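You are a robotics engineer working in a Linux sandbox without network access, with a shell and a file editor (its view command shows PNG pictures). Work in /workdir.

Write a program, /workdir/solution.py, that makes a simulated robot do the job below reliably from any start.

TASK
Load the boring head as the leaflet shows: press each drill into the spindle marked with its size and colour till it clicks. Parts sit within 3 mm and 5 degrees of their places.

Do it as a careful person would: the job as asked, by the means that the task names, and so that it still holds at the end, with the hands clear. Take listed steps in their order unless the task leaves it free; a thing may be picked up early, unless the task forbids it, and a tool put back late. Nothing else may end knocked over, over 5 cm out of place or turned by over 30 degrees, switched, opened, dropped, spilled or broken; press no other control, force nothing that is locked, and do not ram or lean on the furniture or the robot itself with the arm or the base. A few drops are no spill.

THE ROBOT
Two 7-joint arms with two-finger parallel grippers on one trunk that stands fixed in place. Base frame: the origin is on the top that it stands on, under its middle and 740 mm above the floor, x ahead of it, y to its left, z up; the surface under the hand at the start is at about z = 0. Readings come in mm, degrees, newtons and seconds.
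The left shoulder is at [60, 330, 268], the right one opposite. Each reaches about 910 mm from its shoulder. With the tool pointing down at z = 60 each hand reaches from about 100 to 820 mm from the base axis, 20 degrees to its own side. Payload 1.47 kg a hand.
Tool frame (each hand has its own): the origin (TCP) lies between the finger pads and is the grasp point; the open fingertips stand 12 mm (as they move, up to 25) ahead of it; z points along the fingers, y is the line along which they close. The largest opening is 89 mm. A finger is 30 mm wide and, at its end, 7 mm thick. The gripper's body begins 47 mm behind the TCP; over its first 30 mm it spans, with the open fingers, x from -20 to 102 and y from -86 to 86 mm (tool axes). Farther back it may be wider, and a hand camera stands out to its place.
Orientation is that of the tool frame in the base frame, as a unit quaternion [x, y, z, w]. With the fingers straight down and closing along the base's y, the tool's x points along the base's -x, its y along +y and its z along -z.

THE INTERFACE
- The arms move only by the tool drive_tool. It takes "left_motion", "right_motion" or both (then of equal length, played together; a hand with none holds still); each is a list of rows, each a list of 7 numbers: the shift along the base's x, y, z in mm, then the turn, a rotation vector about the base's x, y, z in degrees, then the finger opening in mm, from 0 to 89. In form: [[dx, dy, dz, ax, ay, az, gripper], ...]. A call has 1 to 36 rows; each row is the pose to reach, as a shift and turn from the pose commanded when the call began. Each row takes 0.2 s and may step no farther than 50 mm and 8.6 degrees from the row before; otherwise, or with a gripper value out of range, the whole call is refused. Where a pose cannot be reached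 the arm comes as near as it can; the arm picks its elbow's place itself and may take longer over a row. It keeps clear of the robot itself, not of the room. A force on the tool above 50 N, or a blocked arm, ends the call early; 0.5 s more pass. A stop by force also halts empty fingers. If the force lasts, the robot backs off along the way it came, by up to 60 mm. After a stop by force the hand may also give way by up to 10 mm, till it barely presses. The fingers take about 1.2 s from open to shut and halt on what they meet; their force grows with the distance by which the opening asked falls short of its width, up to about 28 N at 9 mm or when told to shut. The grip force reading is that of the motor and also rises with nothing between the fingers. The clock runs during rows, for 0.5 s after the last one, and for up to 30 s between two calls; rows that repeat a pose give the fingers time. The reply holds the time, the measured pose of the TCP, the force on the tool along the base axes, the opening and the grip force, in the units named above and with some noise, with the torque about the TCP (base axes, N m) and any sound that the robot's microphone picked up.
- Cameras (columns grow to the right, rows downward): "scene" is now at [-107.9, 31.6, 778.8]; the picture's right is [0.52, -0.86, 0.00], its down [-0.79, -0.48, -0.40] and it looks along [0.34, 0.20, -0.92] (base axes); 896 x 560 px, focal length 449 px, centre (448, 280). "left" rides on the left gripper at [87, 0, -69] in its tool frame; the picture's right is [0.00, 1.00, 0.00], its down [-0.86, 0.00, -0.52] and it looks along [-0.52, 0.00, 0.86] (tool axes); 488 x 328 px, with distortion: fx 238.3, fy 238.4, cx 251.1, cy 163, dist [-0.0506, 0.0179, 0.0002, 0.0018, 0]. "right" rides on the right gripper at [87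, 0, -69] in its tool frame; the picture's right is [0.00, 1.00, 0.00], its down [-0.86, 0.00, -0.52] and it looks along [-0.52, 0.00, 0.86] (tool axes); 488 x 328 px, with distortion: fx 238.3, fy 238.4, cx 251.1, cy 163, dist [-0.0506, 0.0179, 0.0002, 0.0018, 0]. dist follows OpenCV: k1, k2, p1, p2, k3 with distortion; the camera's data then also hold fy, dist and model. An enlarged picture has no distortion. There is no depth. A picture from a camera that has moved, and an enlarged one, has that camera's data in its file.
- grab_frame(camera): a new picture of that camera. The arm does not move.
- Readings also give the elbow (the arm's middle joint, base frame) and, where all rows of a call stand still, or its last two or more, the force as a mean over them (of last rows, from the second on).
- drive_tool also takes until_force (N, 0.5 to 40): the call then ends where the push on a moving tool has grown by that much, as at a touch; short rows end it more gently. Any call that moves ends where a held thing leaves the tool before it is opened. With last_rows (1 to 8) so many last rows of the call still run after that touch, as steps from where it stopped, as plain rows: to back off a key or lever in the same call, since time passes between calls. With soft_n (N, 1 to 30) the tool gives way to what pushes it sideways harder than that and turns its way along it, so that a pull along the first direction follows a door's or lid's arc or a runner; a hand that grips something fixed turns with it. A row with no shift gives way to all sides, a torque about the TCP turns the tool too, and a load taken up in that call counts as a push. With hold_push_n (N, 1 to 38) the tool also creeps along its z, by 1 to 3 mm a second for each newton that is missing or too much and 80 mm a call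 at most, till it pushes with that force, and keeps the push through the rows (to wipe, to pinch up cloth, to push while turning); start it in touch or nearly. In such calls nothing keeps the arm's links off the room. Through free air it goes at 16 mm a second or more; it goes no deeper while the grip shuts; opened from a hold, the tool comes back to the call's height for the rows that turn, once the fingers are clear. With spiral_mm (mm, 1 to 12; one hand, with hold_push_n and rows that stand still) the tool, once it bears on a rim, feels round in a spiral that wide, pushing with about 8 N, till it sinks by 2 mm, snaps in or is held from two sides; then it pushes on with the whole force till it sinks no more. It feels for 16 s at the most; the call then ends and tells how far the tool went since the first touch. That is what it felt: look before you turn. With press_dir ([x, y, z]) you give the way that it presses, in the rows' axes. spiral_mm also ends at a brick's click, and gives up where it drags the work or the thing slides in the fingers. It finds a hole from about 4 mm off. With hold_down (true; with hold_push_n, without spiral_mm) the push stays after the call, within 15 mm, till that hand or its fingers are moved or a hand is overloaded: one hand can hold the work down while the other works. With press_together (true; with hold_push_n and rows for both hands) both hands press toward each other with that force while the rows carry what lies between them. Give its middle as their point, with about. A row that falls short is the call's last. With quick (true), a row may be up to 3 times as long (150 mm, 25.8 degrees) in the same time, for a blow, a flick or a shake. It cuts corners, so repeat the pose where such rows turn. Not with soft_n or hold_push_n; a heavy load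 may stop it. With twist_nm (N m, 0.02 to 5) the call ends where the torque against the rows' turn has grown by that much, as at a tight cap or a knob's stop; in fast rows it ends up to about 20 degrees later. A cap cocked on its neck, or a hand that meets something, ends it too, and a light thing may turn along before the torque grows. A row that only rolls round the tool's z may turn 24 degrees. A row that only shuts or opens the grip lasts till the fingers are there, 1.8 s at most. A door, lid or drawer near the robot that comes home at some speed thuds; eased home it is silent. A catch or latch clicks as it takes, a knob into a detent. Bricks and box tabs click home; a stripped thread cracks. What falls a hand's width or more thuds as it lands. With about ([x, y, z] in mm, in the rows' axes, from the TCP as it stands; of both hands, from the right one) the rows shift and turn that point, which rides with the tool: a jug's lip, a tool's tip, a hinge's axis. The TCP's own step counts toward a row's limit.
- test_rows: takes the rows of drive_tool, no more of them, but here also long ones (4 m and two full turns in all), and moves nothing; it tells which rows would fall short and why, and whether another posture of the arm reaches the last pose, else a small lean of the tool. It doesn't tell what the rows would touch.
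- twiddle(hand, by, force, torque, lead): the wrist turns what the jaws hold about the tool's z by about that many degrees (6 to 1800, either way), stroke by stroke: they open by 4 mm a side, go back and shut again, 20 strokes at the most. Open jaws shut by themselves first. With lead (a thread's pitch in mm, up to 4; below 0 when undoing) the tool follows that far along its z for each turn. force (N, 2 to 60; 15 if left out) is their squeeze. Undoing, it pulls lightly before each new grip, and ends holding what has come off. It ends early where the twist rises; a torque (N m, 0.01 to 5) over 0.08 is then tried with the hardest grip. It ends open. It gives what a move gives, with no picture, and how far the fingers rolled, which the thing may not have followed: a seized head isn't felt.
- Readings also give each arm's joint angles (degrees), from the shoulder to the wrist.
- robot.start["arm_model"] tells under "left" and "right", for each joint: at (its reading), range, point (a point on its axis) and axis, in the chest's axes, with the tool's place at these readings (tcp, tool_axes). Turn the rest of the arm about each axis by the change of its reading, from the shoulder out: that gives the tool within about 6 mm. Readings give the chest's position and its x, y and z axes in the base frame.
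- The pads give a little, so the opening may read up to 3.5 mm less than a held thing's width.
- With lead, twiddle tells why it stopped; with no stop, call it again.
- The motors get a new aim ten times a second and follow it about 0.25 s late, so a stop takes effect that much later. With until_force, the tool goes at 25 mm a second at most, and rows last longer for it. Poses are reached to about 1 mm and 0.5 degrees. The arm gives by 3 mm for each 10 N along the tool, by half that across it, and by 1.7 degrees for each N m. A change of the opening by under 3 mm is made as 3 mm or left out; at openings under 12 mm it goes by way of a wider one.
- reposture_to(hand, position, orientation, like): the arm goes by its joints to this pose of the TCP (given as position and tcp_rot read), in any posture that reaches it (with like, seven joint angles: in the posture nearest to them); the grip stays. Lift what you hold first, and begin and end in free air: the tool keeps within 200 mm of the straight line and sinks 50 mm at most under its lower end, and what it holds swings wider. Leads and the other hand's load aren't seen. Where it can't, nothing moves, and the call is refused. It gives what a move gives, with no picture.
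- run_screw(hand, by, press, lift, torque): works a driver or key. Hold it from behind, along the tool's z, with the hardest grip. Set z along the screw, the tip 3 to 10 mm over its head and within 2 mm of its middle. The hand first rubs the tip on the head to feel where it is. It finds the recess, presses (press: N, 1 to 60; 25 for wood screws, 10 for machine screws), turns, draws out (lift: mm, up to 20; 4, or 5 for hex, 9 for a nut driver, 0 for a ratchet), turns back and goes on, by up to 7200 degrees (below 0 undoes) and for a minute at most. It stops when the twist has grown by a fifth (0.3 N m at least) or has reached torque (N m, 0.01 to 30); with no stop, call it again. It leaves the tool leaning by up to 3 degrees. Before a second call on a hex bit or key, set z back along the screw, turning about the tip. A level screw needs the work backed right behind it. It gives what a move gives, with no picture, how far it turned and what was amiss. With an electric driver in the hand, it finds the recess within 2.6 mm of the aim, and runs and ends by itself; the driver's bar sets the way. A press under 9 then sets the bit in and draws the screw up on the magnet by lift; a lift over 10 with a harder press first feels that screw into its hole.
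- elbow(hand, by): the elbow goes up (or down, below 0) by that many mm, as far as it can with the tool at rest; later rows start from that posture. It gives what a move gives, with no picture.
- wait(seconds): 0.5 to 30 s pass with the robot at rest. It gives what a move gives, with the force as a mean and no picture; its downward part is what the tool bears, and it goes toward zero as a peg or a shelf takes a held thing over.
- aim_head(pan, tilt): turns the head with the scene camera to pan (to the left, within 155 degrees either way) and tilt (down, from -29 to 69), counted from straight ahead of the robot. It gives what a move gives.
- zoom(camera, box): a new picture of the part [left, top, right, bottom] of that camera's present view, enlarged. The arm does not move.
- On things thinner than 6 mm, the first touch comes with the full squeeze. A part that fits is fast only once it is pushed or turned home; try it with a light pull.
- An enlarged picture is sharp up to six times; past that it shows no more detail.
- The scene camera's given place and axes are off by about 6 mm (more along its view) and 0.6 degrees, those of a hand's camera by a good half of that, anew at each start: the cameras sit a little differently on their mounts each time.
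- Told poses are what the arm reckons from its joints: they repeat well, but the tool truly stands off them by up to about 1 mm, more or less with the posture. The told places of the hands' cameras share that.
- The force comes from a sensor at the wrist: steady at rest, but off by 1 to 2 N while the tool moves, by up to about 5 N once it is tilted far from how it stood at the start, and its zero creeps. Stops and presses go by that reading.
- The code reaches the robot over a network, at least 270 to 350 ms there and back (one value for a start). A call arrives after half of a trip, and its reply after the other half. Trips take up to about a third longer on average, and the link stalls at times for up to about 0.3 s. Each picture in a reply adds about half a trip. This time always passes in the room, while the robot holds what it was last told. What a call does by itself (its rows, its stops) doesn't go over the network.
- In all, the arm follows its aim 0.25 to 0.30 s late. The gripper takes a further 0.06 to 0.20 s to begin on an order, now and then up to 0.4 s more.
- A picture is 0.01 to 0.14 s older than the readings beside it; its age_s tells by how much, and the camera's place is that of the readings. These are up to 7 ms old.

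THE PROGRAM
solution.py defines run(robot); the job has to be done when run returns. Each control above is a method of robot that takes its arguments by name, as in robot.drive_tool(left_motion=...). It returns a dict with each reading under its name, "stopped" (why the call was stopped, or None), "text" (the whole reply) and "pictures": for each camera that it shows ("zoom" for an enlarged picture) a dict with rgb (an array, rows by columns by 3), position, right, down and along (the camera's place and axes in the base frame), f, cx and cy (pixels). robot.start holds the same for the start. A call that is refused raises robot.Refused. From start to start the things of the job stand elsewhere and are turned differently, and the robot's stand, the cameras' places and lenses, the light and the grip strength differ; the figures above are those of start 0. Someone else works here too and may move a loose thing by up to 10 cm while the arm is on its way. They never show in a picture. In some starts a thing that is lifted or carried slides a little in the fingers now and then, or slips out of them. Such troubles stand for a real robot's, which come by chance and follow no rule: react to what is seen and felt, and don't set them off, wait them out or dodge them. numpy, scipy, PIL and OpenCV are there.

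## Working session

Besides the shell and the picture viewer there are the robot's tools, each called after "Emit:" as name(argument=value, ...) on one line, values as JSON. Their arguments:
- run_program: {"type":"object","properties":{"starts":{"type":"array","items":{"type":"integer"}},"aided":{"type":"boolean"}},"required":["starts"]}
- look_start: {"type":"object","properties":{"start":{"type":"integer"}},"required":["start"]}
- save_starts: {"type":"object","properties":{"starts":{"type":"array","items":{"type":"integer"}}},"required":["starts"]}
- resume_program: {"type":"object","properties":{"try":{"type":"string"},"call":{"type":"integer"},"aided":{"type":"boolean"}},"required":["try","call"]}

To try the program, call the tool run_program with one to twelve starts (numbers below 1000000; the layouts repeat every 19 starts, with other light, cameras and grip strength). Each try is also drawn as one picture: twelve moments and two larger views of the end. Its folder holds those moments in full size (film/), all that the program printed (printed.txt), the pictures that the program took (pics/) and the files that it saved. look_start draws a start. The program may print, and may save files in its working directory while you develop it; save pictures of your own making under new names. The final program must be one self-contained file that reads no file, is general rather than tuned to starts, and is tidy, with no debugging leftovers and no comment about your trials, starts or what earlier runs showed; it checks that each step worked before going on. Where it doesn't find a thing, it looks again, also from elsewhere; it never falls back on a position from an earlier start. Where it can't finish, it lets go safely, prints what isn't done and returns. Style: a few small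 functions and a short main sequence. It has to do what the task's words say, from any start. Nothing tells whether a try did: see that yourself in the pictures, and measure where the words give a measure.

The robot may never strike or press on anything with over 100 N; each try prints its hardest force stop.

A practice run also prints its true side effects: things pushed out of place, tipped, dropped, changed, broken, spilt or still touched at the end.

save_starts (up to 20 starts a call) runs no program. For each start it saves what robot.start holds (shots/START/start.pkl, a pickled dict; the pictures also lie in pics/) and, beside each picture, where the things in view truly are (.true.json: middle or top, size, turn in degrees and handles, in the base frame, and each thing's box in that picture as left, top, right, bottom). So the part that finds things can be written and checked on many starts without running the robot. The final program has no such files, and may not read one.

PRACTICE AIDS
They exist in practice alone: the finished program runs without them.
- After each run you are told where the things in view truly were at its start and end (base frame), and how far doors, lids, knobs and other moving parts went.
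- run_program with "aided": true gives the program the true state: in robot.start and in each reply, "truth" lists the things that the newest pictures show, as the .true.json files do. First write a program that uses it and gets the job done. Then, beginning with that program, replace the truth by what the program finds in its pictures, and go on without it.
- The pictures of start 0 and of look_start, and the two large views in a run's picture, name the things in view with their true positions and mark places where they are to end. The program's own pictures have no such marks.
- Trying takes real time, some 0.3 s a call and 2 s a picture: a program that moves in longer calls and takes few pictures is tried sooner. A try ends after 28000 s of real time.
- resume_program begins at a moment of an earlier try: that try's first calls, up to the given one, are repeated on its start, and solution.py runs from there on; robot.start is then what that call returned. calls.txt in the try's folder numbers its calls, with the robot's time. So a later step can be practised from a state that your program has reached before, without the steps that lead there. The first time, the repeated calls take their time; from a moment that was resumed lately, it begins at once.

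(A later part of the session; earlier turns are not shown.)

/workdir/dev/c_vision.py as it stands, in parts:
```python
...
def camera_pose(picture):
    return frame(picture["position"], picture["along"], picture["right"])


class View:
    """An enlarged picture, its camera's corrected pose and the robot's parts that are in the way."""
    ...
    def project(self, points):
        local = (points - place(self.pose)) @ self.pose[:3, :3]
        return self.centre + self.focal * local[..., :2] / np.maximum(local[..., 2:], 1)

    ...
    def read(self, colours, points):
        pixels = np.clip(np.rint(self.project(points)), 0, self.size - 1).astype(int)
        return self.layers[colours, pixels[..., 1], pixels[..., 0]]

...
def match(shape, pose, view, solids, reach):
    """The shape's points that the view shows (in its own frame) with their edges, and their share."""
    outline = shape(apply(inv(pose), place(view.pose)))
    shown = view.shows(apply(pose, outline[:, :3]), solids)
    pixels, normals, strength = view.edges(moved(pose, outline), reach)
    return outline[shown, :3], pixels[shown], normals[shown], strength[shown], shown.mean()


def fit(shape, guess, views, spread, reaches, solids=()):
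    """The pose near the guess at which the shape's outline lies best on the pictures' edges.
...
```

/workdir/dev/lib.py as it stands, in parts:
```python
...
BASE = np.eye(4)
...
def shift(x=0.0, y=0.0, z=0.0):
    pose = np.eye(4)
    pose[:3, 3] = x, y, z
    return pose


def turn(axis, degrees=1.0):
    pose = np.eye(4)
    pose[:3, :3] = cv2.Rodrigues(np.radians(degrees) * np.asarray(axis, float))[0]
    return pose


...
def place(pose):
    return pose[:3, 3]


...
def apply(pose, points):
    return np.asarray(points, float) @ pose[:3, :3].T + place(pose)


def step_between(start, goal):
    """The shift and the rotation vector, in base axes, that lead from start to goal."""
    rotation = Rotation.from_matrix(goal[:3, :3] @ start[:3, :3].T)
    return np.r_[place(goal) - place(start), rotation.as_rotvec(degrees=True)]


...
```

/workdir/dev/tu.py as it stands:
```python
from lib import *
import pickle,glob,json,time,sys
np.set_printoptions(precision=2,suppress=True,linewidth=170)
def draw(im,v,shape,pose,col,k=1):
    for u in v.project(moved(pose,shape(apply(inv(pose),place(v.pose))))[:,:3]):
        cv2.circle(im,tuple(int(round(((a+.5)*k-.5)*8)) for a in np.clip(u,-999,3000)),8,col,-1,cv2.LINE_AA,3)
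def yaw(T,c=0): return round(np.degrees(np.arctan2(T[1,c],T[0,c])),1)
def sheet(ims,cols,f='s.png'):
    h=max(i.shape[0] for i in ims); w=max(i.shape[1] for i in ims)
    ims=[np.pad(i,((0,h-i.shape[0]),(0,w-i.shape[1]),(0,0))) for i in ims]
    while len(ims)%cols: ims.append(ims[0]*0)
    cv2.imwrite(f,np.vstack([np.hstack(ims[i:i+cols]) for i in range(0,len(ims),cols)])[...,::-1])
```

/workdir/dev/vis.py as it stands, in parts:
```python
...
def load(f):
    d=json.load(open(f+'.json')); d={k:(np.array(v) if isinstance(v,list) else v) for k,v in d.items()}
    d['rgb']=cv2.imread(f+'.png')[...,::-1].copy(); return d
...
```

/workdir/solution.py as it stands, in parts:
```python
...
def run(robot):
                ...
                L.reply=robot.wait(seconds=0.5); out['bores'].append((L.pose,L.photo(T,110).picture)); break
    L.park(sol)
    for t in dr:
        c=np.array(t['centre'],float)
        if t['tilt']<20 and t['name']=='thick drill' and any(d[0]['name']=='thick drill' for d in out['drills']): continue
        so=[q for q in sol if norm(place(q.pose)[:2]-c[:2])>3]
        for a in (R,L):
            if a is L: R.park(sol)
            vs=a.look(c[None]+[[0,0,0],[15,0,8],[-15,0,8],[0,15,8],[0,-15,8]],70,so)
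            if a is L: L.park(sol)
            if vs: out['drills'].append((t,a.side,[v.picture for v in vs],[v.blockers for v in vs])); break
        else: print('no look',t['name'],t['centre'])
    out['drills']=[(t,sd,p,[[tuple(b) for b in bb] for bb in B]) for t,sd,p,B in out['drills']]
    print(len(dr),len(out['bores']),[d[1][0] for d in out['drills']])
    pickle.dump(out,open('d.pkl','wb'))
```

Emit:
run_program(starts=[38,39,40,41,42,43,44,45,46,47], aided=true)

```text
start 38: the program ran to its end; ended at 97 s after 57 calls; force stops 0; side effects: none; picture: runs/011_start38/film.png
truly, at the start (base frame, mm): thick drill middle [198.0, 16.0, 55.0], turned -89.0 degrees; thin drill middle [346.0, 58.0, 10.0], turned -125.0 degrees; thin drill middle [171.0, -115.0, 10.0], turned -79.0 degrees; thin drill middle [331.0, -63.0, 10.0], turned 4.0 degrees; thick drill middle [253.0, 42.0, 55.0], turned -89.0 degrees; cam borer middle [305.0, 119.0, 10.0], turned 76.0 degrees; hinge borer middle [107.0, -73.0, 13.0], turned 14.0 degrees; boring head leaflet middle [513.0, 134.0, 133.0], turned -93.0 degrees; drill block middle [226.0, -9.0, 15.0], turned -89.0 degrees; torch middle [490.0, -280.0, 22.0], turned -110.0 degrees; chuck box middle [610.0, -210.0, 25.0], turned -86.0 degrees
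truly, at the end (base frame, mm): thick drill middle [198.0, 16.0, 55.0], turned -89.0 degrees; thin drill middle [346.0, 58.0, 10.0], turned -125.0 degrees; thin drill middle [171.0, -115.0, 10.0], turned -79.0 degrees; thin drill middle [331.0, -63.0, 10.0], turned 4.0 degrees; thick drill middle [253.0, 42.0, 55.0], turned -89.0 degrees; cam borer middle [305.0, 119.0, 10.0], turned 76.0 degrees; hinge borer middle [107.0, -73.0, 13.0], turned 14.0 degrees; drill block middle [226.0, -9.0, 15.0], turned -89.0 degrees; folding rule middle [450.0, 670.0, 17.0], turned -78.0 degrees; boring head leaflet middle [513.0, 134.0, 133.0], turned -93.0 degrees
no look thin drill [171.0, -115.0, 10.0]
7 6 ['r', 'r', 'r', 'r', 'r']

start 39: the program ran to its end; ended at 101 s after 59 calls; force stops 0; side effects: none; picture: runs/011_start39/film.png
truly, at the start (base frame, mm): thick drill middle [211.0, -96.0, 55.0], turned -76.0 degrees; thin drill middle [340.0, -195.0, 10.0], turned -145.0 degrees; thin drill middle [188.0, 40.0, 18.0], turned 3.0 degrees; thin drill middle [217.0, -250.0, 10.0], turned -9.0 degrees; thick drill middle [258.0, -59.0, 55.0], turned -76.0 degrees; cam borer middle [121.0, 4.0, 10.0], turned 95.0 degrees; hinge borer middle [147.0, -150.0, 13.0], turned 95.0 degrees; boring head leaflet middle [547.0, 121.0, 133.0], turned -88.0 degrees; drill block middle [244.0, -114.0, 15.0], turned -76.0 degrees; torch middle [490.0, -380.0, 22.0], turned -110.0 degrees; chuck box middle [610.0, -310.0, 25.0], turned -86.0 degrees
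truly, at the end (base frame, mm): thick drill middle [211.0, -96.0, 55.0], turned -76.0 degrees; thin drill middle [340.0, -195.0, 10.0], turned -145.0 degrees; thin drill middle [188.0, 40.0, 18.0], turned 3.0 degrees; thin drill middle [217.0, -250.0, 10.0], turned -9.0 degrees; thick drill middle [258.0, -59.0, 55.0], turned -76.0 degrees; cam borer middle [121.0, 4.0, 10.0], turned 95.0 degrees; hinge borer middle [147.0, -150.0, 13.0], turned 95.0 degrees; drill block middle [244.0, -114.0, 15.0], turned -76.0 degrees; folding rule middle [450.0, 570.0, 17.0], turned -78.0 degrees; stop pin box middle [610.0, 430.0, 23.0], turned -95.0 degrees
7 6 ['r', 'r', 'r', 'r', 'r', 'r']

start 40: the program ran to its end; ended at 100 s after 68 calls; force stops 0; side effects: none; picture: runs/011_start40/film.png
truly, at the start (base frame, mm): thick drill middle [192.0, 25.0, 55.0], turned -90.0 degrees; thin drill middle [286.0, 57.0, 10.0], turned 105.0 degrees; thin drill middle [152.0, 144.0, 10.0], turned -176.0 degrees; thin drill middle [131.0, -18.0, 10.0], turned -175.0 degrees; thick drill middle [247.0, 50.0, 55.0], turned -90.0 degrees; cam borer middle [321.0, -82.0, 10.0], turned -65.0 degrees; hinge borer middle [127.0, 43.0, 13.0], turned -175.0 degrees; boring head leaflet middle [448.0, 230.0, 133.0], turned -99.0 degrees; folding rule middle [450.0, 670.0, 17.0], turned -78.0 degrees; stop pin box middle [610.0, 530.0, 23.0], turned -95.0 degrees; drill block middle [220.0, 0.0, 15.0], turned -90.0 degrees; steel parts dish middle [580.0, 710.0, 21.0], turned -90.0 degrees
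truly, at the end (base frame, mm): thick drill middle [192.0, 25.0, 55.0], turned -90.0 degrees; thin drill middle [286.0, 57.0, 10.0], turned 105.0 degrees; thin drill middle [152.0, 144.0, 10.0], turned -176.0 degrees; thin drill middle [131.0, -18.0, 10.0], turned -175.0 degrees; thick drill middle [247.0, 50.0, 55.0], turned -90.0 degrees; cam borer middle [321.0, -82.0, 10.0], turned -65.0 degrees; hinge borer middle [127.0, 43.0, 13.0], turned -175.0 degrees; drill block middle [220.0, 0.0, 15.0], turned -90.0 degrees; boring head leaflet middle [448.0, 230.0, 133.0], turned -99.0 degrees; folding rule middle [450.0, 670.0, 17.0], turned -78.0 degrees
7 6 ['r', 'r', 'r', 'r', 'r', 'r']

start 41: the program ran to its end; ended at 98 s after 58 calls; force stops 0; side effects: none; picture: runs/011_start41/film.png
truly, at the start (base frame, mm): thick drill middle [248.0, 65.0, 55.0], turned -93.0 degrees; thin drill middle [155.0, 31.0, 10.0], turned -19.0 degrees; thin drill middle [324.0, -88.0, 10.0], turned 148.0 degrees; thin drill middle [298.0, 195.0, 18.0], turned -180.0 degrees; thick drill middle [304.0, 88.0, 55.0], turned -93.0 degrees; cam borer middle [396.0, 112.0, 10.0], turned -40.0 degrees; hinge borer middle [196.0, -74.0, 13.0], turned 1.0 degrees; boring head leaflet middle [589.0, 297.0, 133.0], turned -85.0 degrees; drill block middle [274.0, 39.0, 15.0], turned -93.0 degrees; torch middle [540.0, -230.0, 22.0], turned -110.0 degrees; chuck box middle [660.0, -160.0, 25.0], turned -86.0 degrees
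truly, at the end (base frame, mm): thick drill middle [248.0, 65.0, 55.0], turned -93.0 degrees; thin drill middle [155.0, 31.0, 10.0], turned -19.0 degrees; thin drill middle [324.0, -88.0, 10.0], turned 148.0 degrees; thin drill middle [298.0, 195.0, 18.0], turned -180.0 degrees; thick drill middle [304.0, 88.0, 55.0], turned -93.0 degrees; cam borer middle [396.0, 112.0, 10.0], turned -40.0 degrees; hinge borer middle [196.0, -74.0, 13.0], turned 1.0 degrees; drill block middle [274.0, 39.0, 15.0], turned -93.0 degrees; torch middle [540.0, -230.0, 22.0], turned -110.0 degrees; boring head leaflet middle [589.0, 297.0, 133.0], turned -85.0 degrees
7 6 ['r', 'r', 'r', 'r', 'r', 'r']

start 42: the program ran to its end; ended at 94 s after 58 calls; force stops 0; side effects: none; picture: runs/011_start42/film.png
truly, at the start (base frame, mm): thick drill middle [204.0, -37.0, 55.0], turned -95.0 degrees; thin drill middle [301.0, -21.0, 10.0], turned 92.0 degrees; thin drill middle [416.0, 64.0, 10.0], turned 167.0 degrees; thin drill middle [345.0, 67.0, 10.0], turned -180.0 degrees; thick drill middle [261.0, -17.0, 55.0], turned -95.0 degrees; cam borer middle [265.0, 101.0, 12.0], turned -119.0 degrees; hinge borer middle [148.0, -180.0, 13.0], turned 70.0 degrees; boring head leaflet middle [626.0, 109.0, 133.0], turned -96.0 degrees; torch middle [590.0, -330.0, 22.0], turned -110.0 degrees; drill block middle [230.0, -65.0, 15.0], turned -95.0 degrees; chuck box middle [710.0, -260.0, 25.0], turned -86.0 degrees
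truly, at the end (base frame, mm): thick drill middle [204.0, -37.0, 55.0], turned -95.0 degrees; thin drill middle [301.0, -21.0, 10.0], turned 92.0 degrees; thin drill middle [416.0, 64.0, 10.0], turned 167.0 degrees; thin drill middle [345.0, 67.0, 10.0], turned -180.0 degrees; thick drill middle [261.0, -17.0, 55.0], turned -95.0 degrees; cam borer middle [265.0, 101.0, 12.0], turned -119.0 degrees; hinge borer middle [148.0, -180.0, 13.0], turned 70.0 degrees; drill block middle [230.0, -65.0, 15.0], turned -95.0 degrees; folding rule middle [550.0, 620.0, 17.0], turned -78.0 degrees
7 6 ['r', 'r', 'r', 'r', 'r', 'r']

start 43: the program ran to its end; ended at 97 s after 58 calls; force stops 0; side effects: none; picture: runs/011_start43/film.png
truly, at the start (base frame, mm): thick drill middle [242.0, -75.0, 55.0], turned -90.0 degrees; thin drill middle [154.0, -80.0, 10.0], turned 69.0 degrees; thin drill middle [309.0, -246.0, 10.0], turned 125.0 degrees; thin drill middle [198.0, -117.0, 10.0], turned -110.0 degrees; thick drill middle [297.0, -50.0, 55.0], turned -90.0 degrees; cam borer middle [166.0, -19.0, 10.0], turned -150.0 degrees; hinge borer middle [282.0, 47.0, 21.0], turned 89.0 degrees; boring head leaflet middle [510.0, 21.0, 133.0], turned -100.0 degrees; drill block middle [270.0, -100.0, 15.0], turned -90.0 degrees; torch middle [540.0, -380.0, 22.0], turned -110.0 degrees; stop pin box middle [660.0, 430.0, 23.0], turned -95.0 degrees
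truly, at the end (base frame, mm): thick drill middle [242.0, -75.0, 55.0], turned -90.0 degrees; thin drill middle [154.0, -80.0, 10.0], turned 69.0 degrees; thin drill middle [309.0, -246.0, 10.0], turned 125.0 degrees; thin drill middle [198.0, -117.0, 10.0], turned -110.0 degrees; thick drill middle [297.0, -50.0, 55.0], turned -90.0 degrees; cam borer middle [166.0, -19.0, 10.0], turned -150.0 degrees; hinge borer middle [282.0, 47.0, 21.0], turned 89.0 degrees; drill block middle [270.0, -100.0, 15.0], turned -90.0 degrees; boring head leaflet middle [510.0, 21.0, 133.0], turned -100.0 degrees; folding rule middle [500.0, 570.0, 17.0], turned -78.0 degrees
7 6 ['r', 'r', 'r', 'r', 'r', 'r']

start 44: the program ran to its end; ended at 104 s after 60 calls; force stops 0; side effects: none; picture: runs/011_start44/film.png
truly, at the start (base frame, mm): thick drill middle [221.0, -141.0, 55.0], turned -88.0 degrees; thin drill middle [225.0, -328.0, 10.0], turned -48.0 degrees; thin drill middle [131.0, -27.0, 10.0], turned -123.0 degrees; thin drill middle [252.0, 6.0, 18.0], turned -15.0 degrees; thick drill middle [275.0, -114.0, 55.0], turned -88.0 degrees; cam borer middle [336.0, -176.0, 10.0], turned 18.0 degrees; hinge borer middle [285.0, -280.0, 13.0], turned 104.0 degrees; boring head leaflet middle [533.0, 94.0, 133.0], turned -88.0 degrees; torch middle [490.0, -430.0, 22.0], turned -110.0 degrees; collet box middle [610.0, -510.0, 20.0], turned -97.0 degrees; chuck box middle [610.0, -360.0, 25.0], turned -86.0 degrees; duct tape middle [590.0, -770.0, 24.0], turned -90.0 degrees; drill block middle [249.0, -165.0, 15.0], turned -88.0 degrees
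truly, at the end (base frame, mm): thick drill middle [221.0, -141.0, 55.0], turned -88.0 degrees; thin drill middle [225.0, -328.0, 10.0], turned -48.0 degrees; thin drill middle [131.0, -27.0, 10.0], turned -123.0 degrees; thin drill middle [252.0, 6.0, 18.0], turned -15.0 degrees; thick drill middle [275.0, -114.0, 55.0], turned -88.0 degrees; cam borer middle [336.0, -176.0, 10.0], turned 18.0 degrees; hinge borer middle [285.0, -280.0, 13.0], turned 104.0 degrees; drill block middle [249.0, -165.0, 15.0], turned -88.0 degrees; torch middle [490.0, -430.0, 22.0], turned -110.0 degrees; chuck box middle [610.0, -360.0, 25.0], turned -86.0 degrees; folding rule middle [450.0, 520.0, 17.0], turned -78.0 degrees; collet box middle [610.0, -510.0, 20.0], turned -97.0 degrees; boring head leaflet middle [533.0, 94.0, 133.0], turned -88.0 degrees; steel parts dish middle [580.0, 560.0, 21.0], turned -90.0 degrees; stop pin box middle [610.0, 380.0, 23.0], turned -95.0 degrees
7 6 ['r', 'r', 'r', 'r', 'r', 'r']

start 45: the program ran to its end; ended at 97 s after 60 calls; force stops 0; side effects: none; picture: runs/011_start45/film.png
truly, at the start (base frame, mm): thick drill middle [192.0, 25.0, 55.0], turned -90.0 degrees; thin drill middle [315.0, 66.0, 10.0], turned -7.0 degrees; thin drill middle [106.0, 6.0, 10.0], turned -56.0 degrees; thin drill middle [104.0, -84.0, 10.0], turned -4.0 degrees; thick drill middle [247.0, 50.0, 55.0], turned -90.0 degrees; cam borer middle [297.0, -134.0, 10.0], turned -128.0 degrees; hinge borer middle [292.0, -14.0, 13.0], turned 14.0 degrees; boring head leaflet middle [503.0, 131.0, 133.0], turned -88.0 degrees; chuck box middle [610.0, -210.0, 25.0], turned -86.0 degrees; drill block middle [220.0, 0.0, 15.0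], turned -90.0 degrees; torch middle [490.0, -280.0, 22.0], turned -110.0 degrees
truly, at the end (base frame, mm): thick drill middle [192.0, 25.0, 55.0], turned -90.0 degrees; thin drill middle [315.0, 66.0, 10.0], turned -7.0 degrees; thin drill middle [106.0, 6.0, 10.0], turned -56.0 degrees; thin drill middle [104.0, -84.0, 10.0], turned -4.0 degrees; thick drill middle [247.0, 50.0, 55.0], turned -90.0 degrees; cam borer middle [297.0, -134.0, 10.0], turned -128.0 degrees; hinge borer middle [292.0, -14.0, 13.0], turned 14.0 degrees; drill block middle [220.0, 0.0, 15.0], turned -90.0 degrees; boring head leaflet middle [503.0, 131.0, 133.0], turned -88.0 degrees; torch middle [490.0, -280.0, 22.0], turned -110.0 degrees; chuck box middle [610.0, -210.0, 25.0], turned -86.0 degrees; folding rule middle [450.0, 670.0, 17.0], turned -78.0 degrees
7 6 ['r', 'r', 'r', 'r', 'r', 'r']

start 46: the program ran to its end; ended at 94 s after 58 calls; force stops 0; side effects: none; picture: runs/011_start46/film.png
truly, at the start (base frame, mm): thick drill middle [292.0, -125.0, 55.0], turned -90.0 degrees; thin drill middle [195.0, -188.0, 10.0], turned -175.0 degrees; thin drill middle [197.0, -80.0, 10.0], turned -35.0 degrees; thin drill middle [329.0, -35.0, 10.0], turned -97.0 degrees; thick drill middle [347.0, -100.0, 55.0], turned -90.0 degrees; cam borer middle [240.0, -138.0, 10.0], turned 133.0 degrees; hinge borer middle [392.0, -82.0, 13.0], turned 164.0 degrees; boring head leaflet middle [581.0, -42.0, 133.0], turned -83.0 degrees; drill block middle [320.0, -150.0, 15.0], turned -90.0 degrees; torch middle [590.0, -430.0, 22.0], turned -110.0 degrees
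truly, at the end (base frame, mm): thick drill middle [292.0, -125.0, 55.0], turned -90.0 degrees; thin drill middle [195.0, -188.0, 10.0], turned -175.0 degrees; thin drill middle [197.0, -80.0, 10.0], turned -35.0 degrees; thin drill middle [329.0, -35.0, 10.0], turned -97.0 degrees; thick drill middle [347.0, -100.0, 55.0], turned -90.0 degrees; cam borer middle [240.0, -138.0, 10.0], turned 133.0 degrees; hinge borer middle [392.0, -82.0, 13.0], turned 164.0 degrees; drill block middle [320.0, -150.0, 15.0], turned -90.0 degrees; boring head leaflet middle [581.0, -42.0, 133.0], turned -83.0 degrees; folding rule middle [550.0, 520.0, 17.0], turned -78.0 degrees; torch middle [590.0, -430.0, 22.0], turned -110.0 degrees
7 6 ['r', 'r', 'r', 'r', 'r', 'r']

start 47: the program ran to its end; ended at 93 s after 58 calls; force stops 0; side effects: none; picture: runs/011_start47/film.png
truly, at the start (base frame, mm): thick drill middle [128.0, -65.0, 55.0], turned -81.0 degrees; thin drill middle [248.0, -35.0, 10.0], turned 46.0 degrees; thin drill middle [230.0, -81.0, 10.0], turned 88.0 degrees; thin drill middle [237.0, 14.0, 10.0], turned -40.0 degrees; thick drill middle [178.0, -32.0, 55.0], turned -81.0 degrees; cam borer middle [261.0, -122.0, 10.0], turned 113.0 degrees; hinge borer middle [131.0, 35.0, 13.0], turned -90.0 degrees; boring head leaflet middle [452.0, 106.0, 133.0], turned -101.0 degrees; drill block middle [159.0, -86.0, 15.0], turned -81.0 degrees; torch middle [540.0, -380.0, 22.0], turned -110.0 degrees
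truly, at the end (base frame, mm): thick drill middle [128.0, -65.0, 55.0], turned -81.0 degrees; thin drill middle [248.0, -35.0, 10.0], turned 46.0 degrees; thin drill middle [230.0, -81.0, 10.0], turned 88.0 degrees; thin drill middle [237.0, 14.0, 10.0], turned -40.0 degrees; thick drill middle [178.0, -32.0, 55.0], turned -81.0 degrees; cam borer middle [261.0, -122.0, 10.0], turned 113.0 degrees; hinge borer middle [131.0, 35.0, 13.0], turned -90.0 degrees; drill block middle [159.0, -86.0, 15.0], turned -81.0 degrees; boring head leaflet middle [452.0, 106.0, 133.0], turned -101.0 degrees; folding rule middle [500.0, 570.0, 17.0], turned -78.0 degrees
7 6 ['r', 'r', 'r', 'r', 'r', 'r']
```

```bash
cd /workdir; sed -i 's/c\[None\]+\[\[0,0,0\],\[15,0,8\],\[-15,0,8\],\[0,15,8\],\[0,-15,8\]\]/c[None]+[[0,0,12],[8,0,18],[-8,0,18],[0,8,18],[0,-8,18]]/' solution.py
```

```text
(no output)
```

Emit:
run_program(starts=[48,49,50,51,52,53,54,55,56], aided=true)

```text
start 48: the program ran to its end; ended at 96 s after 58 calls; force stops 0; side effects: none; picture: runs/012_start48/film.png
truly, at the start (base frame, mm): thick drill middle [202.0, -84.0, 55.0], turned -80.0 degrees; thin drill middle [437.0, -69.0, 10.0], turned -32.0 degrees; thin drill middle [296.0, -86.0, 10.0], turned -76.0 degrees; thin drill middle [416.0, -243.0, 10.0], turned -126.0 degrees; thick drill middle [251.0, -49.0, 55.0], turned -80.0 degrees; cam borer middle [354.0, -302.0, 10.0], turned 45.0 degrees; hinge borer middle [169.0, -231.0, 13.0], turned -119.0 degrees; boring head leaflet middle [623.0, 27.0, 133.0], turned -87.0 degrees; drill block middle [233.0, -103.0, 15.0], turned -80.0 degrees
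truly, at the end (base frame, mm): thick drill middle [202.0, -84.0, 55.0], turned -80.0 degrees; thin drill middle [437.0, -69.0, 10.0], turned -32.0 degrees; thin drill middle [296.0, -86.0, 10.0], turned -76.0 degrees; thin drill middle [416.0, -243.0, 10.0], turned -126.0 degrees; thick drill middle [251.0, -49.0, 55.0], turned -80.0 degrees; cam borer middle [354.0, -302.0, 10.0], turned 45.0 degrees; hinge borer middle [169.0, -231.0, 13.0], turned -119.0 degrees; drill block middle [233.0, -103.0, 15.0], turned -80.0 degrees; folding rule middle [550.0, 520.0, 17.0], turned -78.0 degrees; torch middle [590.0, -430.0, 22.0], turned -110.0 degrees
7 6 ['r', 'r', 'r', 'r', 'r', 'r']

start 49: the program ran to its end; ended at 100 s after 59 calls; force stops 0; side effects: none; picture: runs/012_start49/film.png
truly, at the start (base frame, mm): thick drill middle [192.0, -25.0, 55.0], turned -90.0 degrees; thin drill middle [172.0, 68.0, 10.0], turned -67.0 degrees; thin drill middle [257.0, 65.0, 10.0], turned -109.0 degrees; thin drill middle [119.0, 13.0, 10.0], turned -54.0 degrees; thick drill middle [248.0, 0.0, 55.0], turned -90.0 degrees; cam borer middle [336.0, -40.0, 10.0], turned 164.0 degrees; hinge borer middle [309.0, -142.0, 13.0], turned -7.0 degrees; boring head leaflet middle [492.0, 131.0, 133.0], turned -96.0 degrees; drill block middle [220.0, -50.0, 15.0], turned -90.0 degrees; torch middle [490.0, -330.0, 22.0], turned -110.0 degrees; chuck box middle [610.0, -260.0, 25.0], turned -86.0 degrees
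truly, at the end (base frame, mm): thick drill middle [192.0, -25.0, 55.0], turned -90.0 degrees; thin drill middle [172.0, 68.0, 10.0], turned -67.0 degrees; thin drill middle [257.0, 65.0, 10.0], turned -109.0 degrees; thin drill middle [119.0, 13.0, 10.0], turned -54.0 degrees; thick drill middle [248.0, 0.0, 55.0], turned -90.0 degrees; cam borer middle [336.0, -40.0, 10.0], turned 164.0 degrees; hinge borer middle [309.0, -142.0, 13.0], turned -7.0 degrees; drill block middle [220.0, -50.0, 15.0], turned -90.0 degrees; boring head leaflet middle [492.0, 131.0, 133.0], turned -96.0 degrees; torch middle [490.0, -330.0, 22.0], turned -110.0 degrees; chuck box middle [610.0, -260.0, 25.0], turned -86.0 degrees; folding rule middle [450.0, 620.0, 17.0], turned -78.0 degrees; collet box middle [610.0, -410.0, 20.0], turned -97.0 degrees; stop pin box middle [610.0, 480.0, 23.0], turned -95.0 degrees
7 6 ['r', 'r', 'r', 'r', 'r', 'r']

start 50: the program ran to its end; ended at 93 s after 58 calls; force stops 0; side effects: none; picture: runs/012_start50/film.png
truly, at the start (base frame, mm): thick drill middle [203.0, -113.0, 55.0], turned -113.0 degrees; thin drill middle [317.0, -139.0, 10.0], turned -45.0 degrees; thin drill middle [318.0, -316.0, 10.0], turned -33.0 degrees; thin drill middle [177.0, -33.0, 10.0], turned 32.0 degrees; thick drill middle [263.0, -112.0, 55.0], turned -113.0 degrees; cam borer middle [121.0, -51.0, 10.0], turned 138.0 degrees; hinge borer middle [85.0, -110.0, 13.0], turned 36.0 degrees; boring head leaflet middle [538.0, 74.0, 133.0], turned -69.0 degrees; drill block middle [218.0, -147.0, 15.0], turned -113.0 degrees; torch middle [590.0, -430.0, 22.0], turned -110.0 degrees
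truly, at the end (base frame, mm): thick drill middle [203.0, -113.0, 55.0], turned -113.0 degrees; thin drill middle [317.0, -139.0, 10.0], turned -45.0 degrees; thin drill middle [318.0, -316.0, 10.0], turned -33.0 degrees; thin drill middle [177.0, -33.0, 10.0], turned 32.0 degrees; thick drill middle [263.0, -112.0, 55.0], turned -113.0 degrees; cam borer middle [121.0, -51.0, 10.0], turned 138.0 degrees; hinge borer middle [85.0, -110.0, 13.0], turned 36.0 degrees; drill block middle [218.0, -147.0, 15.0], turned -113.0 degrees; folding rule middle [550.0, 520.0, 17.0], turned -78.0 degrees
7 6 ['r', 'r', 'r', 'r', 'r', 'r']

start 51: the program ran to its end; ended at 95 s after 55 calls; force stops 0; side effects: none; picture: runs/012_start51/film.png
truly, at the start (base frame, mm): thick drill middle [142.0, -125.0, 55.0], turned -90.0 degrees; thin drill middle [142.0, -225.0, 47.0], turned 125.0 degrees; thin drill middle [252.0, -127.0, 10.0], turned 58.0 degrees; thin drill middle [115.0, -31.0, 10.0], turned 167.0 degrees; thick drill middle [197.0, -100.0, 55.0], turned -90.0 degrees; cam borer middle [186.0, -290.0, 10.0], turned -24.0 degrees; hinge borer middle [35.0, -179.0, 13.0], turned 32.0 degrees; boring head leaflet middle [482.0, 26.0, 133.0], turned -87.0 degrees; torch middle [440.0, -430.0, 22.0], turned -110.0 degrees; chuck box middle [560.0, -360.0, 25.0], turned -86.0 degrees; collet box middle [560.0, -510.0, 20.0], turned -97.0 degrees; drill block middle [170.0, -150.0, 15.0], turned -90.0 degrees
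truly, at the end (base frame, mm): thick drill middle [142.0, -125.0, 55.0], turned -90.0 degrees; thin drill middle [142.0, -225.0, 47.0], turned 125.0 degrees; thin drill middle [252.0, -127.0, 10.0], turned 58.0 degrees; thin drill middle [115.0, -31.0, 10.0], turned 167.0 degrees; thick drill middle [197.0, -100.0, 55.0], turned -90.0 degrees; cam borer middle [186.0, -290.0, 10.0], turned -24.0 degrees; hinge borer middle [35.0, -179.0, 13.0], turned 32.0 degrees; drill block middle [170.0, -150.0, 15.0], turned -90.0 degrees; folding rule middle [400.0, 520.0, 17.0], turned -78.0 degrees; stop pin box middle [560.0, 380.0, 23.0], turned -95.0 degrees; steel parts dish middle [530.0, 560.0, 21.0], turned -90.0 degrees; boring head leaflet middle [482.0, 26.0, 133.0], turned -87.0 degrees
7 5 ['r', 'r', 'r', 'r', 'r', 'r']

start 52: the program ran to its end; ended at 95 s after 58 calls; force stops 0; side effects: none; picture: runs/012_start52/film.png
truly, at the start (base frame, mm): thick drill middle [180.0, -37.0, 55.0], turned -96.0 degrees; thin drill middle [322.0, -212.0, 10.0], turned 45.0 degrees; thin drill middle [141.0, -21.0, 10.0], turned -88.0 degrees; thin drill middle [298.0, -4.0, 10.0], turned 142.0 degrees; thick drill middle [237.0, -17.0, 55.0], turned -96.0 degrees; cam borer middle [121.0, -140.0, 10.0], turned 165.0 degrees; hinge borer middle [102.0, -183.0, 13.0], turned 2.0 degrees; boring head leaflet middle [495.0, 128.0, 133.0], turned -95.0 degrees; torch middle [490.0, -380.0, 22.0], turned -110.0 degrees; chuck box middle [610.0, -310.0, 25.0], turned -86.0 degrees; collet box middle [610.0, -460.0, 20.0], turned -97.0 degrees; drill block middle [205.0, -64.0, 15.0], turned -96.0 degrees
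truly, at the end (base frame, mm): thick drill middle [180.0, -37.0, 55.0], turned -96.0 degrees; thin drill middle [322.0, -212.0, 10.0], turned 45.0 degrees; thin drill middle [141.0, -21.0, 10.0], turned -88.0 degrees; thin drill middle [298.0, -4.0, 10.0], turned 142.0 degrees; thick drill middle [237.0, -17.0, 55.0], turned -96.0 degrees; cam borer middle [121.0, -140.0, 10.0], turned 165.0 degrees; hinge borer middle [102.0, -183.0, 13.0], turned 2.0 degrees; drill block middle [205.0, -64.0, 15.0], turned -96.0 degrees; folding rule middle [450.0, 570.0, 17.0], turned -78.0 degrees; torch middle [490.0, -380.0, 22.0], turned -110.0 degrees; boring head leaflet middle [495.0, 128.0, 133.0], turned -95.0 degrees; stop pin box middle [610.0, 430.0, 23.0], turned -95.0 degrees
7 6 ['r', 'r', 'r', 'r', 'r', 'r']

start 53: the program ran to its end; ended at 19 s after 15 calls; force stops 0; side effects: none; picture: runs/012_start53/film.png
truly, at the start (base frame, mm): thick drill middle [212.0, 109.0, 55.0], turned -86.0 degrees; thin drill middle [114.0, 70.0, 10.0], turned 64.0 degrees; thin drill middle [315.0, -9.0, 10.0], turned -106.0 degrees; thin drill middle [313.0, 102.0, 10.0], turned -106.0 degrees; thick drill middle [265.0, 137.0, 55.0], turned -86.0 degrees; cam borer middle [326.0, 55.0, 10.0], turned -52.0 degrees; hinge borer middle [117.0, -46.0, 13.0], turned -173.0 degrees; boring head leaflet middle [510.0, 250.0, 133.0], turned -96.0 degrees; chuck box middle [610.0, -160.0, 25.0], turned -86.0 degrees; drill block middle [241.0, 86.0, 15.0], turned -86.0 degrees; torch middle [490.0, -230.0, 22.0], turned -110.0 degrees; folding rule middle [450.0, 720.0, 17.0], turned -78.0 degrees; stop pin box middle [610.0, 580.0, 23.0], turned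 -95.0 degrees
truly, at the end (base frame, mm): thick drill middle [212.0, 109.0, 55.0], turned -86.0 degrees; thin drill middle [114.0, 70.0, 10.0], turned 64.0 degrees; thin drill middle [315.0, -9.0, 10.0], turned -106.0 degrees; thin drill middle [313.0, 102.0, 10.0], turned -106.0 degrees; thick drill middle [265.0, 137.0, 55.0], turned -86.0 degrees; cam borer middle [326.0, 55.0, 10.0], turned -52.0 degrees; hinge borer middle [117.0, -46.0, 13.0], turned -173.0 degrees; boring head leaflet middle [510.0, 250.0, 133.0], turned -96.0 degrees; torch middle [490.0, -230.0, 22.0], turned -110.0 degrees; small roller middle [270.0, -730.0, 24.0], turned -90.0 degrees; paint brush middle [460.0, -650.0, 8.0], turned -98.0 degrees; duct tape middle [590.0, -570.0, 24.0], turned -90.0 degrees; folding rule middle [450.0, 720.0, 17.0], turned -78.0 degrees
MISSING [False, True, False]

start 54: the program ran to its end; ended at 95 s after 58 calls; force stops 0; side effects: none; picture: runs/012_start54/film.png
truly, at the start (base frame, mm): thick drill middle [242.0, -75.0, 55.0], turned -90.0 degrees; thin drill middle [147.0, -10.0, 10.0], turned 94.0 degrees; thin drill middle [156.0, -204.0, 10.0], turned -23.0 degrees; thin drill middle [377.0, -161.0, 10.0], turned -149.0 degrees; thick drill middle [297.0, -50.0, 55.0], turned -90.0 degrees; cam borer middle [283.0, -243.0, 10.0], turned -79.0 degrees; hinge borer middle [347.0, -18.0, 13.0], turned 2.0 degrees; boring head leaflet middle [505.0, 131.0, 133.0], turned -98.0 degrees; drill block middle [270.0, -100.0, 15.0], turned -90.0 degrees; torch middle [540.0, -380.0, 22.0], turned -110.0 degrees; chuck box middle [660.0, -310.0, 25.0], turned -86.0 degrees; collet box middle [660.0, -460.0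, 20.0], turned -97.0 degrees
truly, at the end (base frame, mm): thick drill middle [242.0, -75.0, 55.0], turned -90.0 degrees; thin drill middle [147.0, -10.0, 10.0], turned 94.0 degrees; thin drill middle [156.0, -204.0, 10.0], turned -23.0 degrees; thin drill middle [377.0, -161.0, 10.0], turned -149.0 degrees; thick drill middle [297.0, -50.0, 55.0], turned -90.0 degrees; cam borer middle [283.0, -243.0, 10.0], turned -79.0 degrees; hinge borer middle [347.0, -18.0, 13.0], turned 2.0 degrees; drill block middle [270.0, -100.0, 15.0], turned -90.0 degrees; boring head leaflet middle [505.0, 131.0, 133.0], turned -98.0 degrees; folding rule middle [500.0, 570.0, 17.0], turned -78.0 degrees
7 6 ['r', 'r', 'r', 'r', 'r', 'r']

start 55: the program ran to its end; ended at 93 s after 58 calls; force stops 0; side effects: none; picture: runs/012_start55/film.png
truly, at the start (base frame, mm): thick drill middle [316.0, -16.0, 55.0], turned -111.0 degrees; thin drill middle [363.0, -164.0, 10.0], turned 16.0 degrees; thin drill middle [172.0, -181.0, 10.0], turned -91.0 degrees; thin drill middle [187.0, -125.0, 10.0], turned 83.0 degrees; thick drill middle [376.0, -12.0, 55.0], turned -111.0 degrees; cam borer middle [173.0, 75.0, 10.0], turned -142.0 degrees; hinge borer middle [276.0, -168.0, 13.0], turned -77.0 degrees; boring head leaflet middle [574.0, 96.0, 133.0], turned -98.0 degrees; drill block middle [333.0, -49.0, 15.0], turned -111.0 degrees; torch middle [540.0, -330.0, 22.0], turned -110.0 degrees
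truly, at the end (base frame, mm): thick drill middle [316.0, -16.0, 55.0], turned -111.0 degrees; thin drill middle [363.0, -164.0, 10.0], turned 16.0 degrees; thin drill middle [172.0, -181.0, 10.0], turned -91.0 degrees; thin drill middle [187.0, -125.0, 10.0], turned 83.0 degrees; thick drill middle [376.0, -12.0, 55.0], turned -111.0 degrees; cam borer middle [173.0, 75.0, 10.0], turned -142.0 degrees; hinge borer middle [276.0, -168.0, 13.0], turned -77.0 degrees; drill block middle [333.0, -49.0, 15.0], turned -111.0 degrees; torch middle [540.0, -330.0, 22.0], turned -110.0 degrees; folding rule middle [500.0, 620.0, 17.0], turned -78.0 degrees; boring head leaflet middle [574.0, 96.0, 133.0], turned -98.0 degrees
7 6 ['r', 'r', 'r', 'r', 'r', 'r']

start 56: the program ran to its end; ended at 95 s after 58 calls; force stops 0; side effects: none; picture: runs/012_start56/film.png
truly, at the start (base frame, mm): thick drill middle [314.0, -51.0, 55.0], turned -86.0 degrees; thin drill middle [183.0, -251.0, 10.0], turned 9.0 degrees; thin drill middle [238.0, -219.0, 10.0], turned -6.0 degrees; thin drill middle [186.0, 25.0, 10.0], turned -123.0 degrees; thick drill middle [367.0, -22.0, 55.0], turned -86.0 degrees; cam borer middle [248.0, -264.0, 10.0], turned -51.0 degrees; hinge borer middle [345.0, 66.0, 13.0], turned 102.0 degrees; boring head leaflet middle [598.0, 133.0, 133.0], turned -90.0 degrees; drill block middle [343.0, -74.0, 15.0], turned -86.0 degrees
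truly, at the end (base frame, mm): thick drill middle [314.0, -51.0, 55.0], turned -86.0 degrees; thin drill middle [183.0, -251.0, 10.0], turned 9.0 degrees; thin drill middle [238.0, -219.0, 10.0], turned -6.0 degrees; thin drill middle [186.0, 25.0, 10.0], turned -123.0 degrees; thick drill middle [367.0, -22.0, 55.0], turned -86.0 degrees; cam borer middle [248.0, -264.0, 10.0], turned -51.0 degrees; hinge borer middle [345.0, 66.0, 13.0], turned 102.0 degrees; drill block middle [343.0, -74.0, 15.0], turned -86.0 degrees; boring head leaflet middle [598.0, 133.0, 133.0], turned -90.0 degrees; folding rule middle [500.0, 570.0, 17.0], turned -78.0 degrees
7 6 ['r', 'r', 'r', 'r', 'r', 'r']
```

```bash
cd /workdir/dev; cat > cal2.py <<'E'
from tu import *
res={}
def P(x): return shift(*x[:3])@turn(x[3:6])
for f in sorted(glob.glob('../runs/01[12]_*/d.pkl')):
    d=pickle.load(open(f,'rb'))
    if not d['bores']: continue
    hd=d['found'][1]; hd=shift(z=-place(hd)[2])@hd
    pose,pics=d['left']
    vs=[View(p,BASE,[]) for p in pics]
    seen=fit(finger_outline,pose,vs,[4,4,4,.5,.5,.5],(9,5,3,1.5,.8))
    cam=camera_pose(pics[0]); C=inv(cam)@pose@inv(seen)@cam
    vs=[View(p,C,[]) for _,p in d['bores']]
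    hs=[fit(bore_outline,fit(head_outline,hd,[v],[10,10,3,0,0,2],(12,6,3)),[v],[5,5,3,0,0,2],(4,2,1)) for v in vs]
    hd=hs[0]; x=np.r_[step_between(BASE,C),0,0,0,0]
    H=lambda x: hd@shift(*x[6:9])@turn(Z,x[9])
    for it,reach in enumerate((1,1,.7)):
        ms=[match(bore_outline,h if it==0 else H(x),v,[],reach) for v,h in zip(vs,hs)]
        def err(x):
            e=[x[:3]/10,x[3:6]]
            for v,(pts,px,n,s,_) in zip(vs,ms):
                v.pose=camera_pose(v.picture)@P(x)
                e.append(s*np.sum((v.project(apply(H(x),pts))-px)*n,1)/.2)
            return np.concatenate(e)
        r=least_squares(err,x,loss='soft_l1'); x=r.x; err(x)
    print(f[-13:-6],'fing',step_between(BASE,C),'multi',x[:6],place(H(x)),yaw(H(x)),round(np.std(r.fun)*.2,2))
    res[f]=(P(x),H(x))
pickle.dump(res,open('cal2.pkl','wb'))
print({k:v for k,v in pics[0].items() if k!='rgb'})
E
python3 cal2.py
```

```text
start38 fing [-3.37 -0.25  2.51  0.75  0.07  0.04] multi [-3.59 -1.82  1.84  0.03 -0.03  0.98] [219.75 290.12  -0.07] -1.0 0.21
start39 fing [-2.48  2.81 -5.64  0.8   0.02  0.27] multi [-2.21  3.7  -6.96  0.65 -0.2   0.7 ] [219.74 189.81  -0.02] -0.5 0.17
start40 fing [-0.73  2.48  0.42  0.7   0.01 -0.15] multi [-0.28  2.35 -0.56  0.05 -0.07 -0.74] [219.52 289.94   0.13] 0.5 0.18
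start41 fing [-2.85  4.82 -4.95  0.74 -0.13 -0.27] multi [-3.12  5.45 -5.8   0.43  0.06 -1.65] [269.89 338.97  -0.18] 1.2 0.19
start42 fing [ 1.4   1.49 -0.37  0.68 -0.01 -0.18] multi [-51.37 -25.41  35.48  -8.29  10.76 -41.63] [307.84 243.46 -39.58] 43.5 0.49
start43 fing [-1.97  0.   -5.24  0.64  0.08  0.06] multi [-2.43  0.05 -6.12  0.26  0.29 -0.82] [269.88 189.21  -0.15] 0.8 0.19
start44 fing [-0.73  2.67  4.95  0.79 -0.12 -0.3 ] multi [-0.02  2.25  4.76  0.36 -0.47 -0.19] [219.85 140.06  -0.85] -0.2 0.21
start45 fing [ 1.94 -0.34 -0.12  0.78 -0.09  0.13] multi [ 1.29 -1.7  -0.54  0.22  0.09  0.14] [219.77 289.62  -0.6 ] -0.1 0.18
start46 fing [-1.49  0.68  9.27  0.78  0.2   0.04] multi [-0.33  0.26  9.02  0.14 -0.25  1.74] [319.91 140.75  -0.4 ] -1.8 0.23
start47 fing [-5.9   0.1  -1.66  0.69  0.23  0.02] multi [-5.83 -0.95 -2.71  0.15  0.09  1.23] [269.77 190.34  -0.92] -1.3 0.2
start48 fing [ 1.3   2.82 -7.2   0.8  -0.05 -0.01] multi [ 0.88  2.97 -7.72  0.61  0.07 -0.39] [319.95 139.52  -0.51] 0.4 0.17
start49 fing [-2.19  0.08 -5.73  0.52  0.12 -0.4 ] multi [-2.72 -0.08 -6.97  0.05  0.24  0.18] [219.76 239.83  -0.06] -0.6 0.21
start50 fing [0.95 2.77 2.28 0.77 0.44 0.13] multi [0.94 2.49 1.07 0.49 0.25 0.6 ] [320.07 139.76  -0.17] -0.4 0.18
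start51 fing [-0.32 -1.74 -1.38  0.65  0.07  0.2 ] multi [-1.32 -2.06 -2.79  0.26  0.43 -0.66] [169.05 139.51  -0.23] 0.8 0.2
start52 fing [-2.82  2.79  8.17  0.77 -0.4  -0.02] multi [-3.37  3.04  7.38  0.52 -0.17  0.19] [219.82 189.69  -0.59] -0.4 0.18
start54 fing [-1.69  4.12 -0.11  0.73 -0.12 -0.21] multi [-1.18  3.55 -0.96  0.1  -0.28  0.43] [269.8  189.67  -0.17] -0.7 0.22
start55 fing [-3.52 -0.52  2.39  0.88  0.15 -0.15] multi [-2.77  0.21  1.29  0.81 -0.14  0.72] [269.66 239.99   0.09] -1.0 0.18
start56 fing [ 2.77  2.01 -0.74  0.61  0.06 -0.12] multi [ 2.31  1.28 -0.79 -0.    0.16 -0.53] [269.41 189.55  -0.57] 0.4 0.19
{'position': array([348.1, 439.3, 423.5]), 'right': array([ 0., -1.,  0.]), 'down': array([-0.98, -0.  ,  0.19]), 'along': array([-0.19, -0.  , -0.98]), 'f': 518.7, 'cx': 511.6, 'cy': -45.8, 'age_s': 0.016}
```

```bash
cd /workdir/dev; python3 - <<'E'
s=open('cal2.py').read()
s=s.replace("hs=[fit(bore_outline,fit(head_outline,hd,[v],[10,10,3,0,0,2],(12,6,3)),[v],[5,5,3,0,0,2],(4,2,1)) for v in vs]\n    hd=hs[0];",
"hd=shift(round((hd[0,3]-20)/50)*50+20,round((hd[1,3]-40)/50)*50+40); hs=[fit(bore_outline,hd,[v],[5,5,3,0,0,1],(5,4,2,1)) for v in vs]\n   ")
s=s.replace("e=[x[:3]/10,x[3:6]]","e=[x[:3]/10,x[3:6],x[9:]*1000,x[6:9]*5]")
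open('cal2.py','w').write(s)
E
python3 cal2.py
cat > t2.py <<'E'
from tu import *
res=pickle.load(open('cal2.pkl','rb')); ims=[]
for f in list(res)[:2]:
    d=pickle.load(open(f,'rb')); pose,pics=d['left']
    for p in pics:
        v=View(p,res[f][0],[]); im=cv2.resize((255*(p['rgb']/255.)**.6).astype('u1'),None,fx=1.6,fy=1.6,interpolation=cv2.INTER_CUBIC); draw(im,v,finger_outline,pose,(0,255,0),1.6); ims.append(im)
sheet(ims,2)
E
python3 t2.py
```

```text
start38 fing [-3.37 -0.25  2.51  0.75  0.07  0.04] multi [-3.87 -1.69  1.84  0.04  0.04 -0.02] [219.61 290.3    0.03] -0.0 0.2
start39 fing [-2.48  2.81 -5.64  0.8   0.02  0.27] multi [-2.53  3.77 -6.95  0.66 -0.11  0.23] [219.77 189.83  -0.03] -0.0 0.17
start40 fing [-0.73  2.48  0.42  0.7   0.01 -0.15] multi [-0.17  2.28 -0.54  0.03 -0.11 -0.21] [219.52 289.95   0.08] 0.0 0.18
start41 fing [-2.85  4.82 -4.95  0.74 -0.13 -0.27] multi [-2.47  5.37 -5.81  0.42 -0.13 -0.4 ] [269.81 338.92  -0.15] 0.0 0.19
start42 fing [ 1.4   1.49 -0.37  0.68 -0.01 -0.18] multi [ 1.26  1.6  -1.32  0.32  0.11 -0.27] [319.53 239.41  -0.06] -0.0 0.2
start43 fing [-1.97  0.   -5.24  0.64  0.08  0.06] multi [-1.92 -0.09 -6.12  0.23  0.16 -0.05] [269.76 189.26  -0.12] 0.0 0.19
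start44 fing [-0.73  2.67  4.95  0.79 -0.12 -0.3 ] multi [-0.2   2.29  4.74  0.37 -0.42 -0.43] [219.84 140.04  -0.83] -0.0 0.21
start45 fing [ 1.94 -0.34 -0.12  0.78 -0.09  0.13] multi [ 1.25 -1.71 -0.55  0.21  0.1   0.01] [219.76 289.64  -0.57] -0.0 0.19
start46 fing [-1.49  0.68  9.27  0.78  0.2   0.04] multi [-1.01  0.71  9.    0.23 -0.07 -0.02] [320.   140.28  -0.07] -0.0 0.25
start47 fing [-5.9   0.1  -1.66  0.69  0.23  0.02] multi [-6.75 -0.77 -2.68  0.17  0.31 -0.04] [269.64 190.38  -0.95] -0.0 0.21
start48 fing [ 1.3   2.82 -7.2   0.8  -0.05 -0.01] multi [ 1.14  3.04 -7.72  0.62  0.   -0.04] [319.93 139.53  -0.46] 0.0 0.18
start49 fing [-2.19  0.08 -5.73  0.52  0.12 -0.4 ] multi [-2.83  0.08 -6.85  0.08  0.27 -0.4 ] [219.71 239.72  -0.15] -0.0 0.21
start50 fing [0.95 2.77 2.28 0.77 0.44 0.13] multi [0.6  2.48 1.08 0.5  0.34 0.16] [320.04 139.81  -0.18] -0.0 0.18
start51 fing [-0.32 -1.74 -1.38  0.65  0.07  0.2 ] multi [-0.3  -1.96 -2.9   0.28  0.19  0.12] [169.01 139.46  -0.09] 0.0 0.21
start52 fing [-2.82  2.79  8.17  0.77 -0.4  -0.02] multi [-3.72  3.    7.39  0.51 -0.08 -0.25] [219.84 189.77  -0.61] -0.0 0.18
start54 fing [-1.69  4.12 -0.11  0.73 -0.12 -0.21] multi [-1.72  3.5  -0.95  0.08 -0.14 -0.28] [269.77 189.68  -0.17] -0.0 0.22
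start55 fing [-3.52 -0.52  2.39  0.88  0.15 -0.15] multi [-3.29  0.34  1.35  0.83 -0.02 -0.26] [269.72 240.03   0.07] -0.0 0.19
start56 fing [ 2.77  2.01 -0.74  0.61  0.06 -0.12] multi [ 2.64  1.27 -0.8  -0.01  0.08 -0.11] [269.43 189.48  -0.55] 0.0 0.19
{'position': array([348.1, 439.3, 423.5]), 'right': array([ 0., -1.,  0.]), 'down': array([-0.98, -0.  ,  0.19]), 'along': array([-0.19, -0.  , -0.98]), 'f': 518.7, 'cx': 511.6, 'cy': -45.8, 'age_s': 0.016}
```

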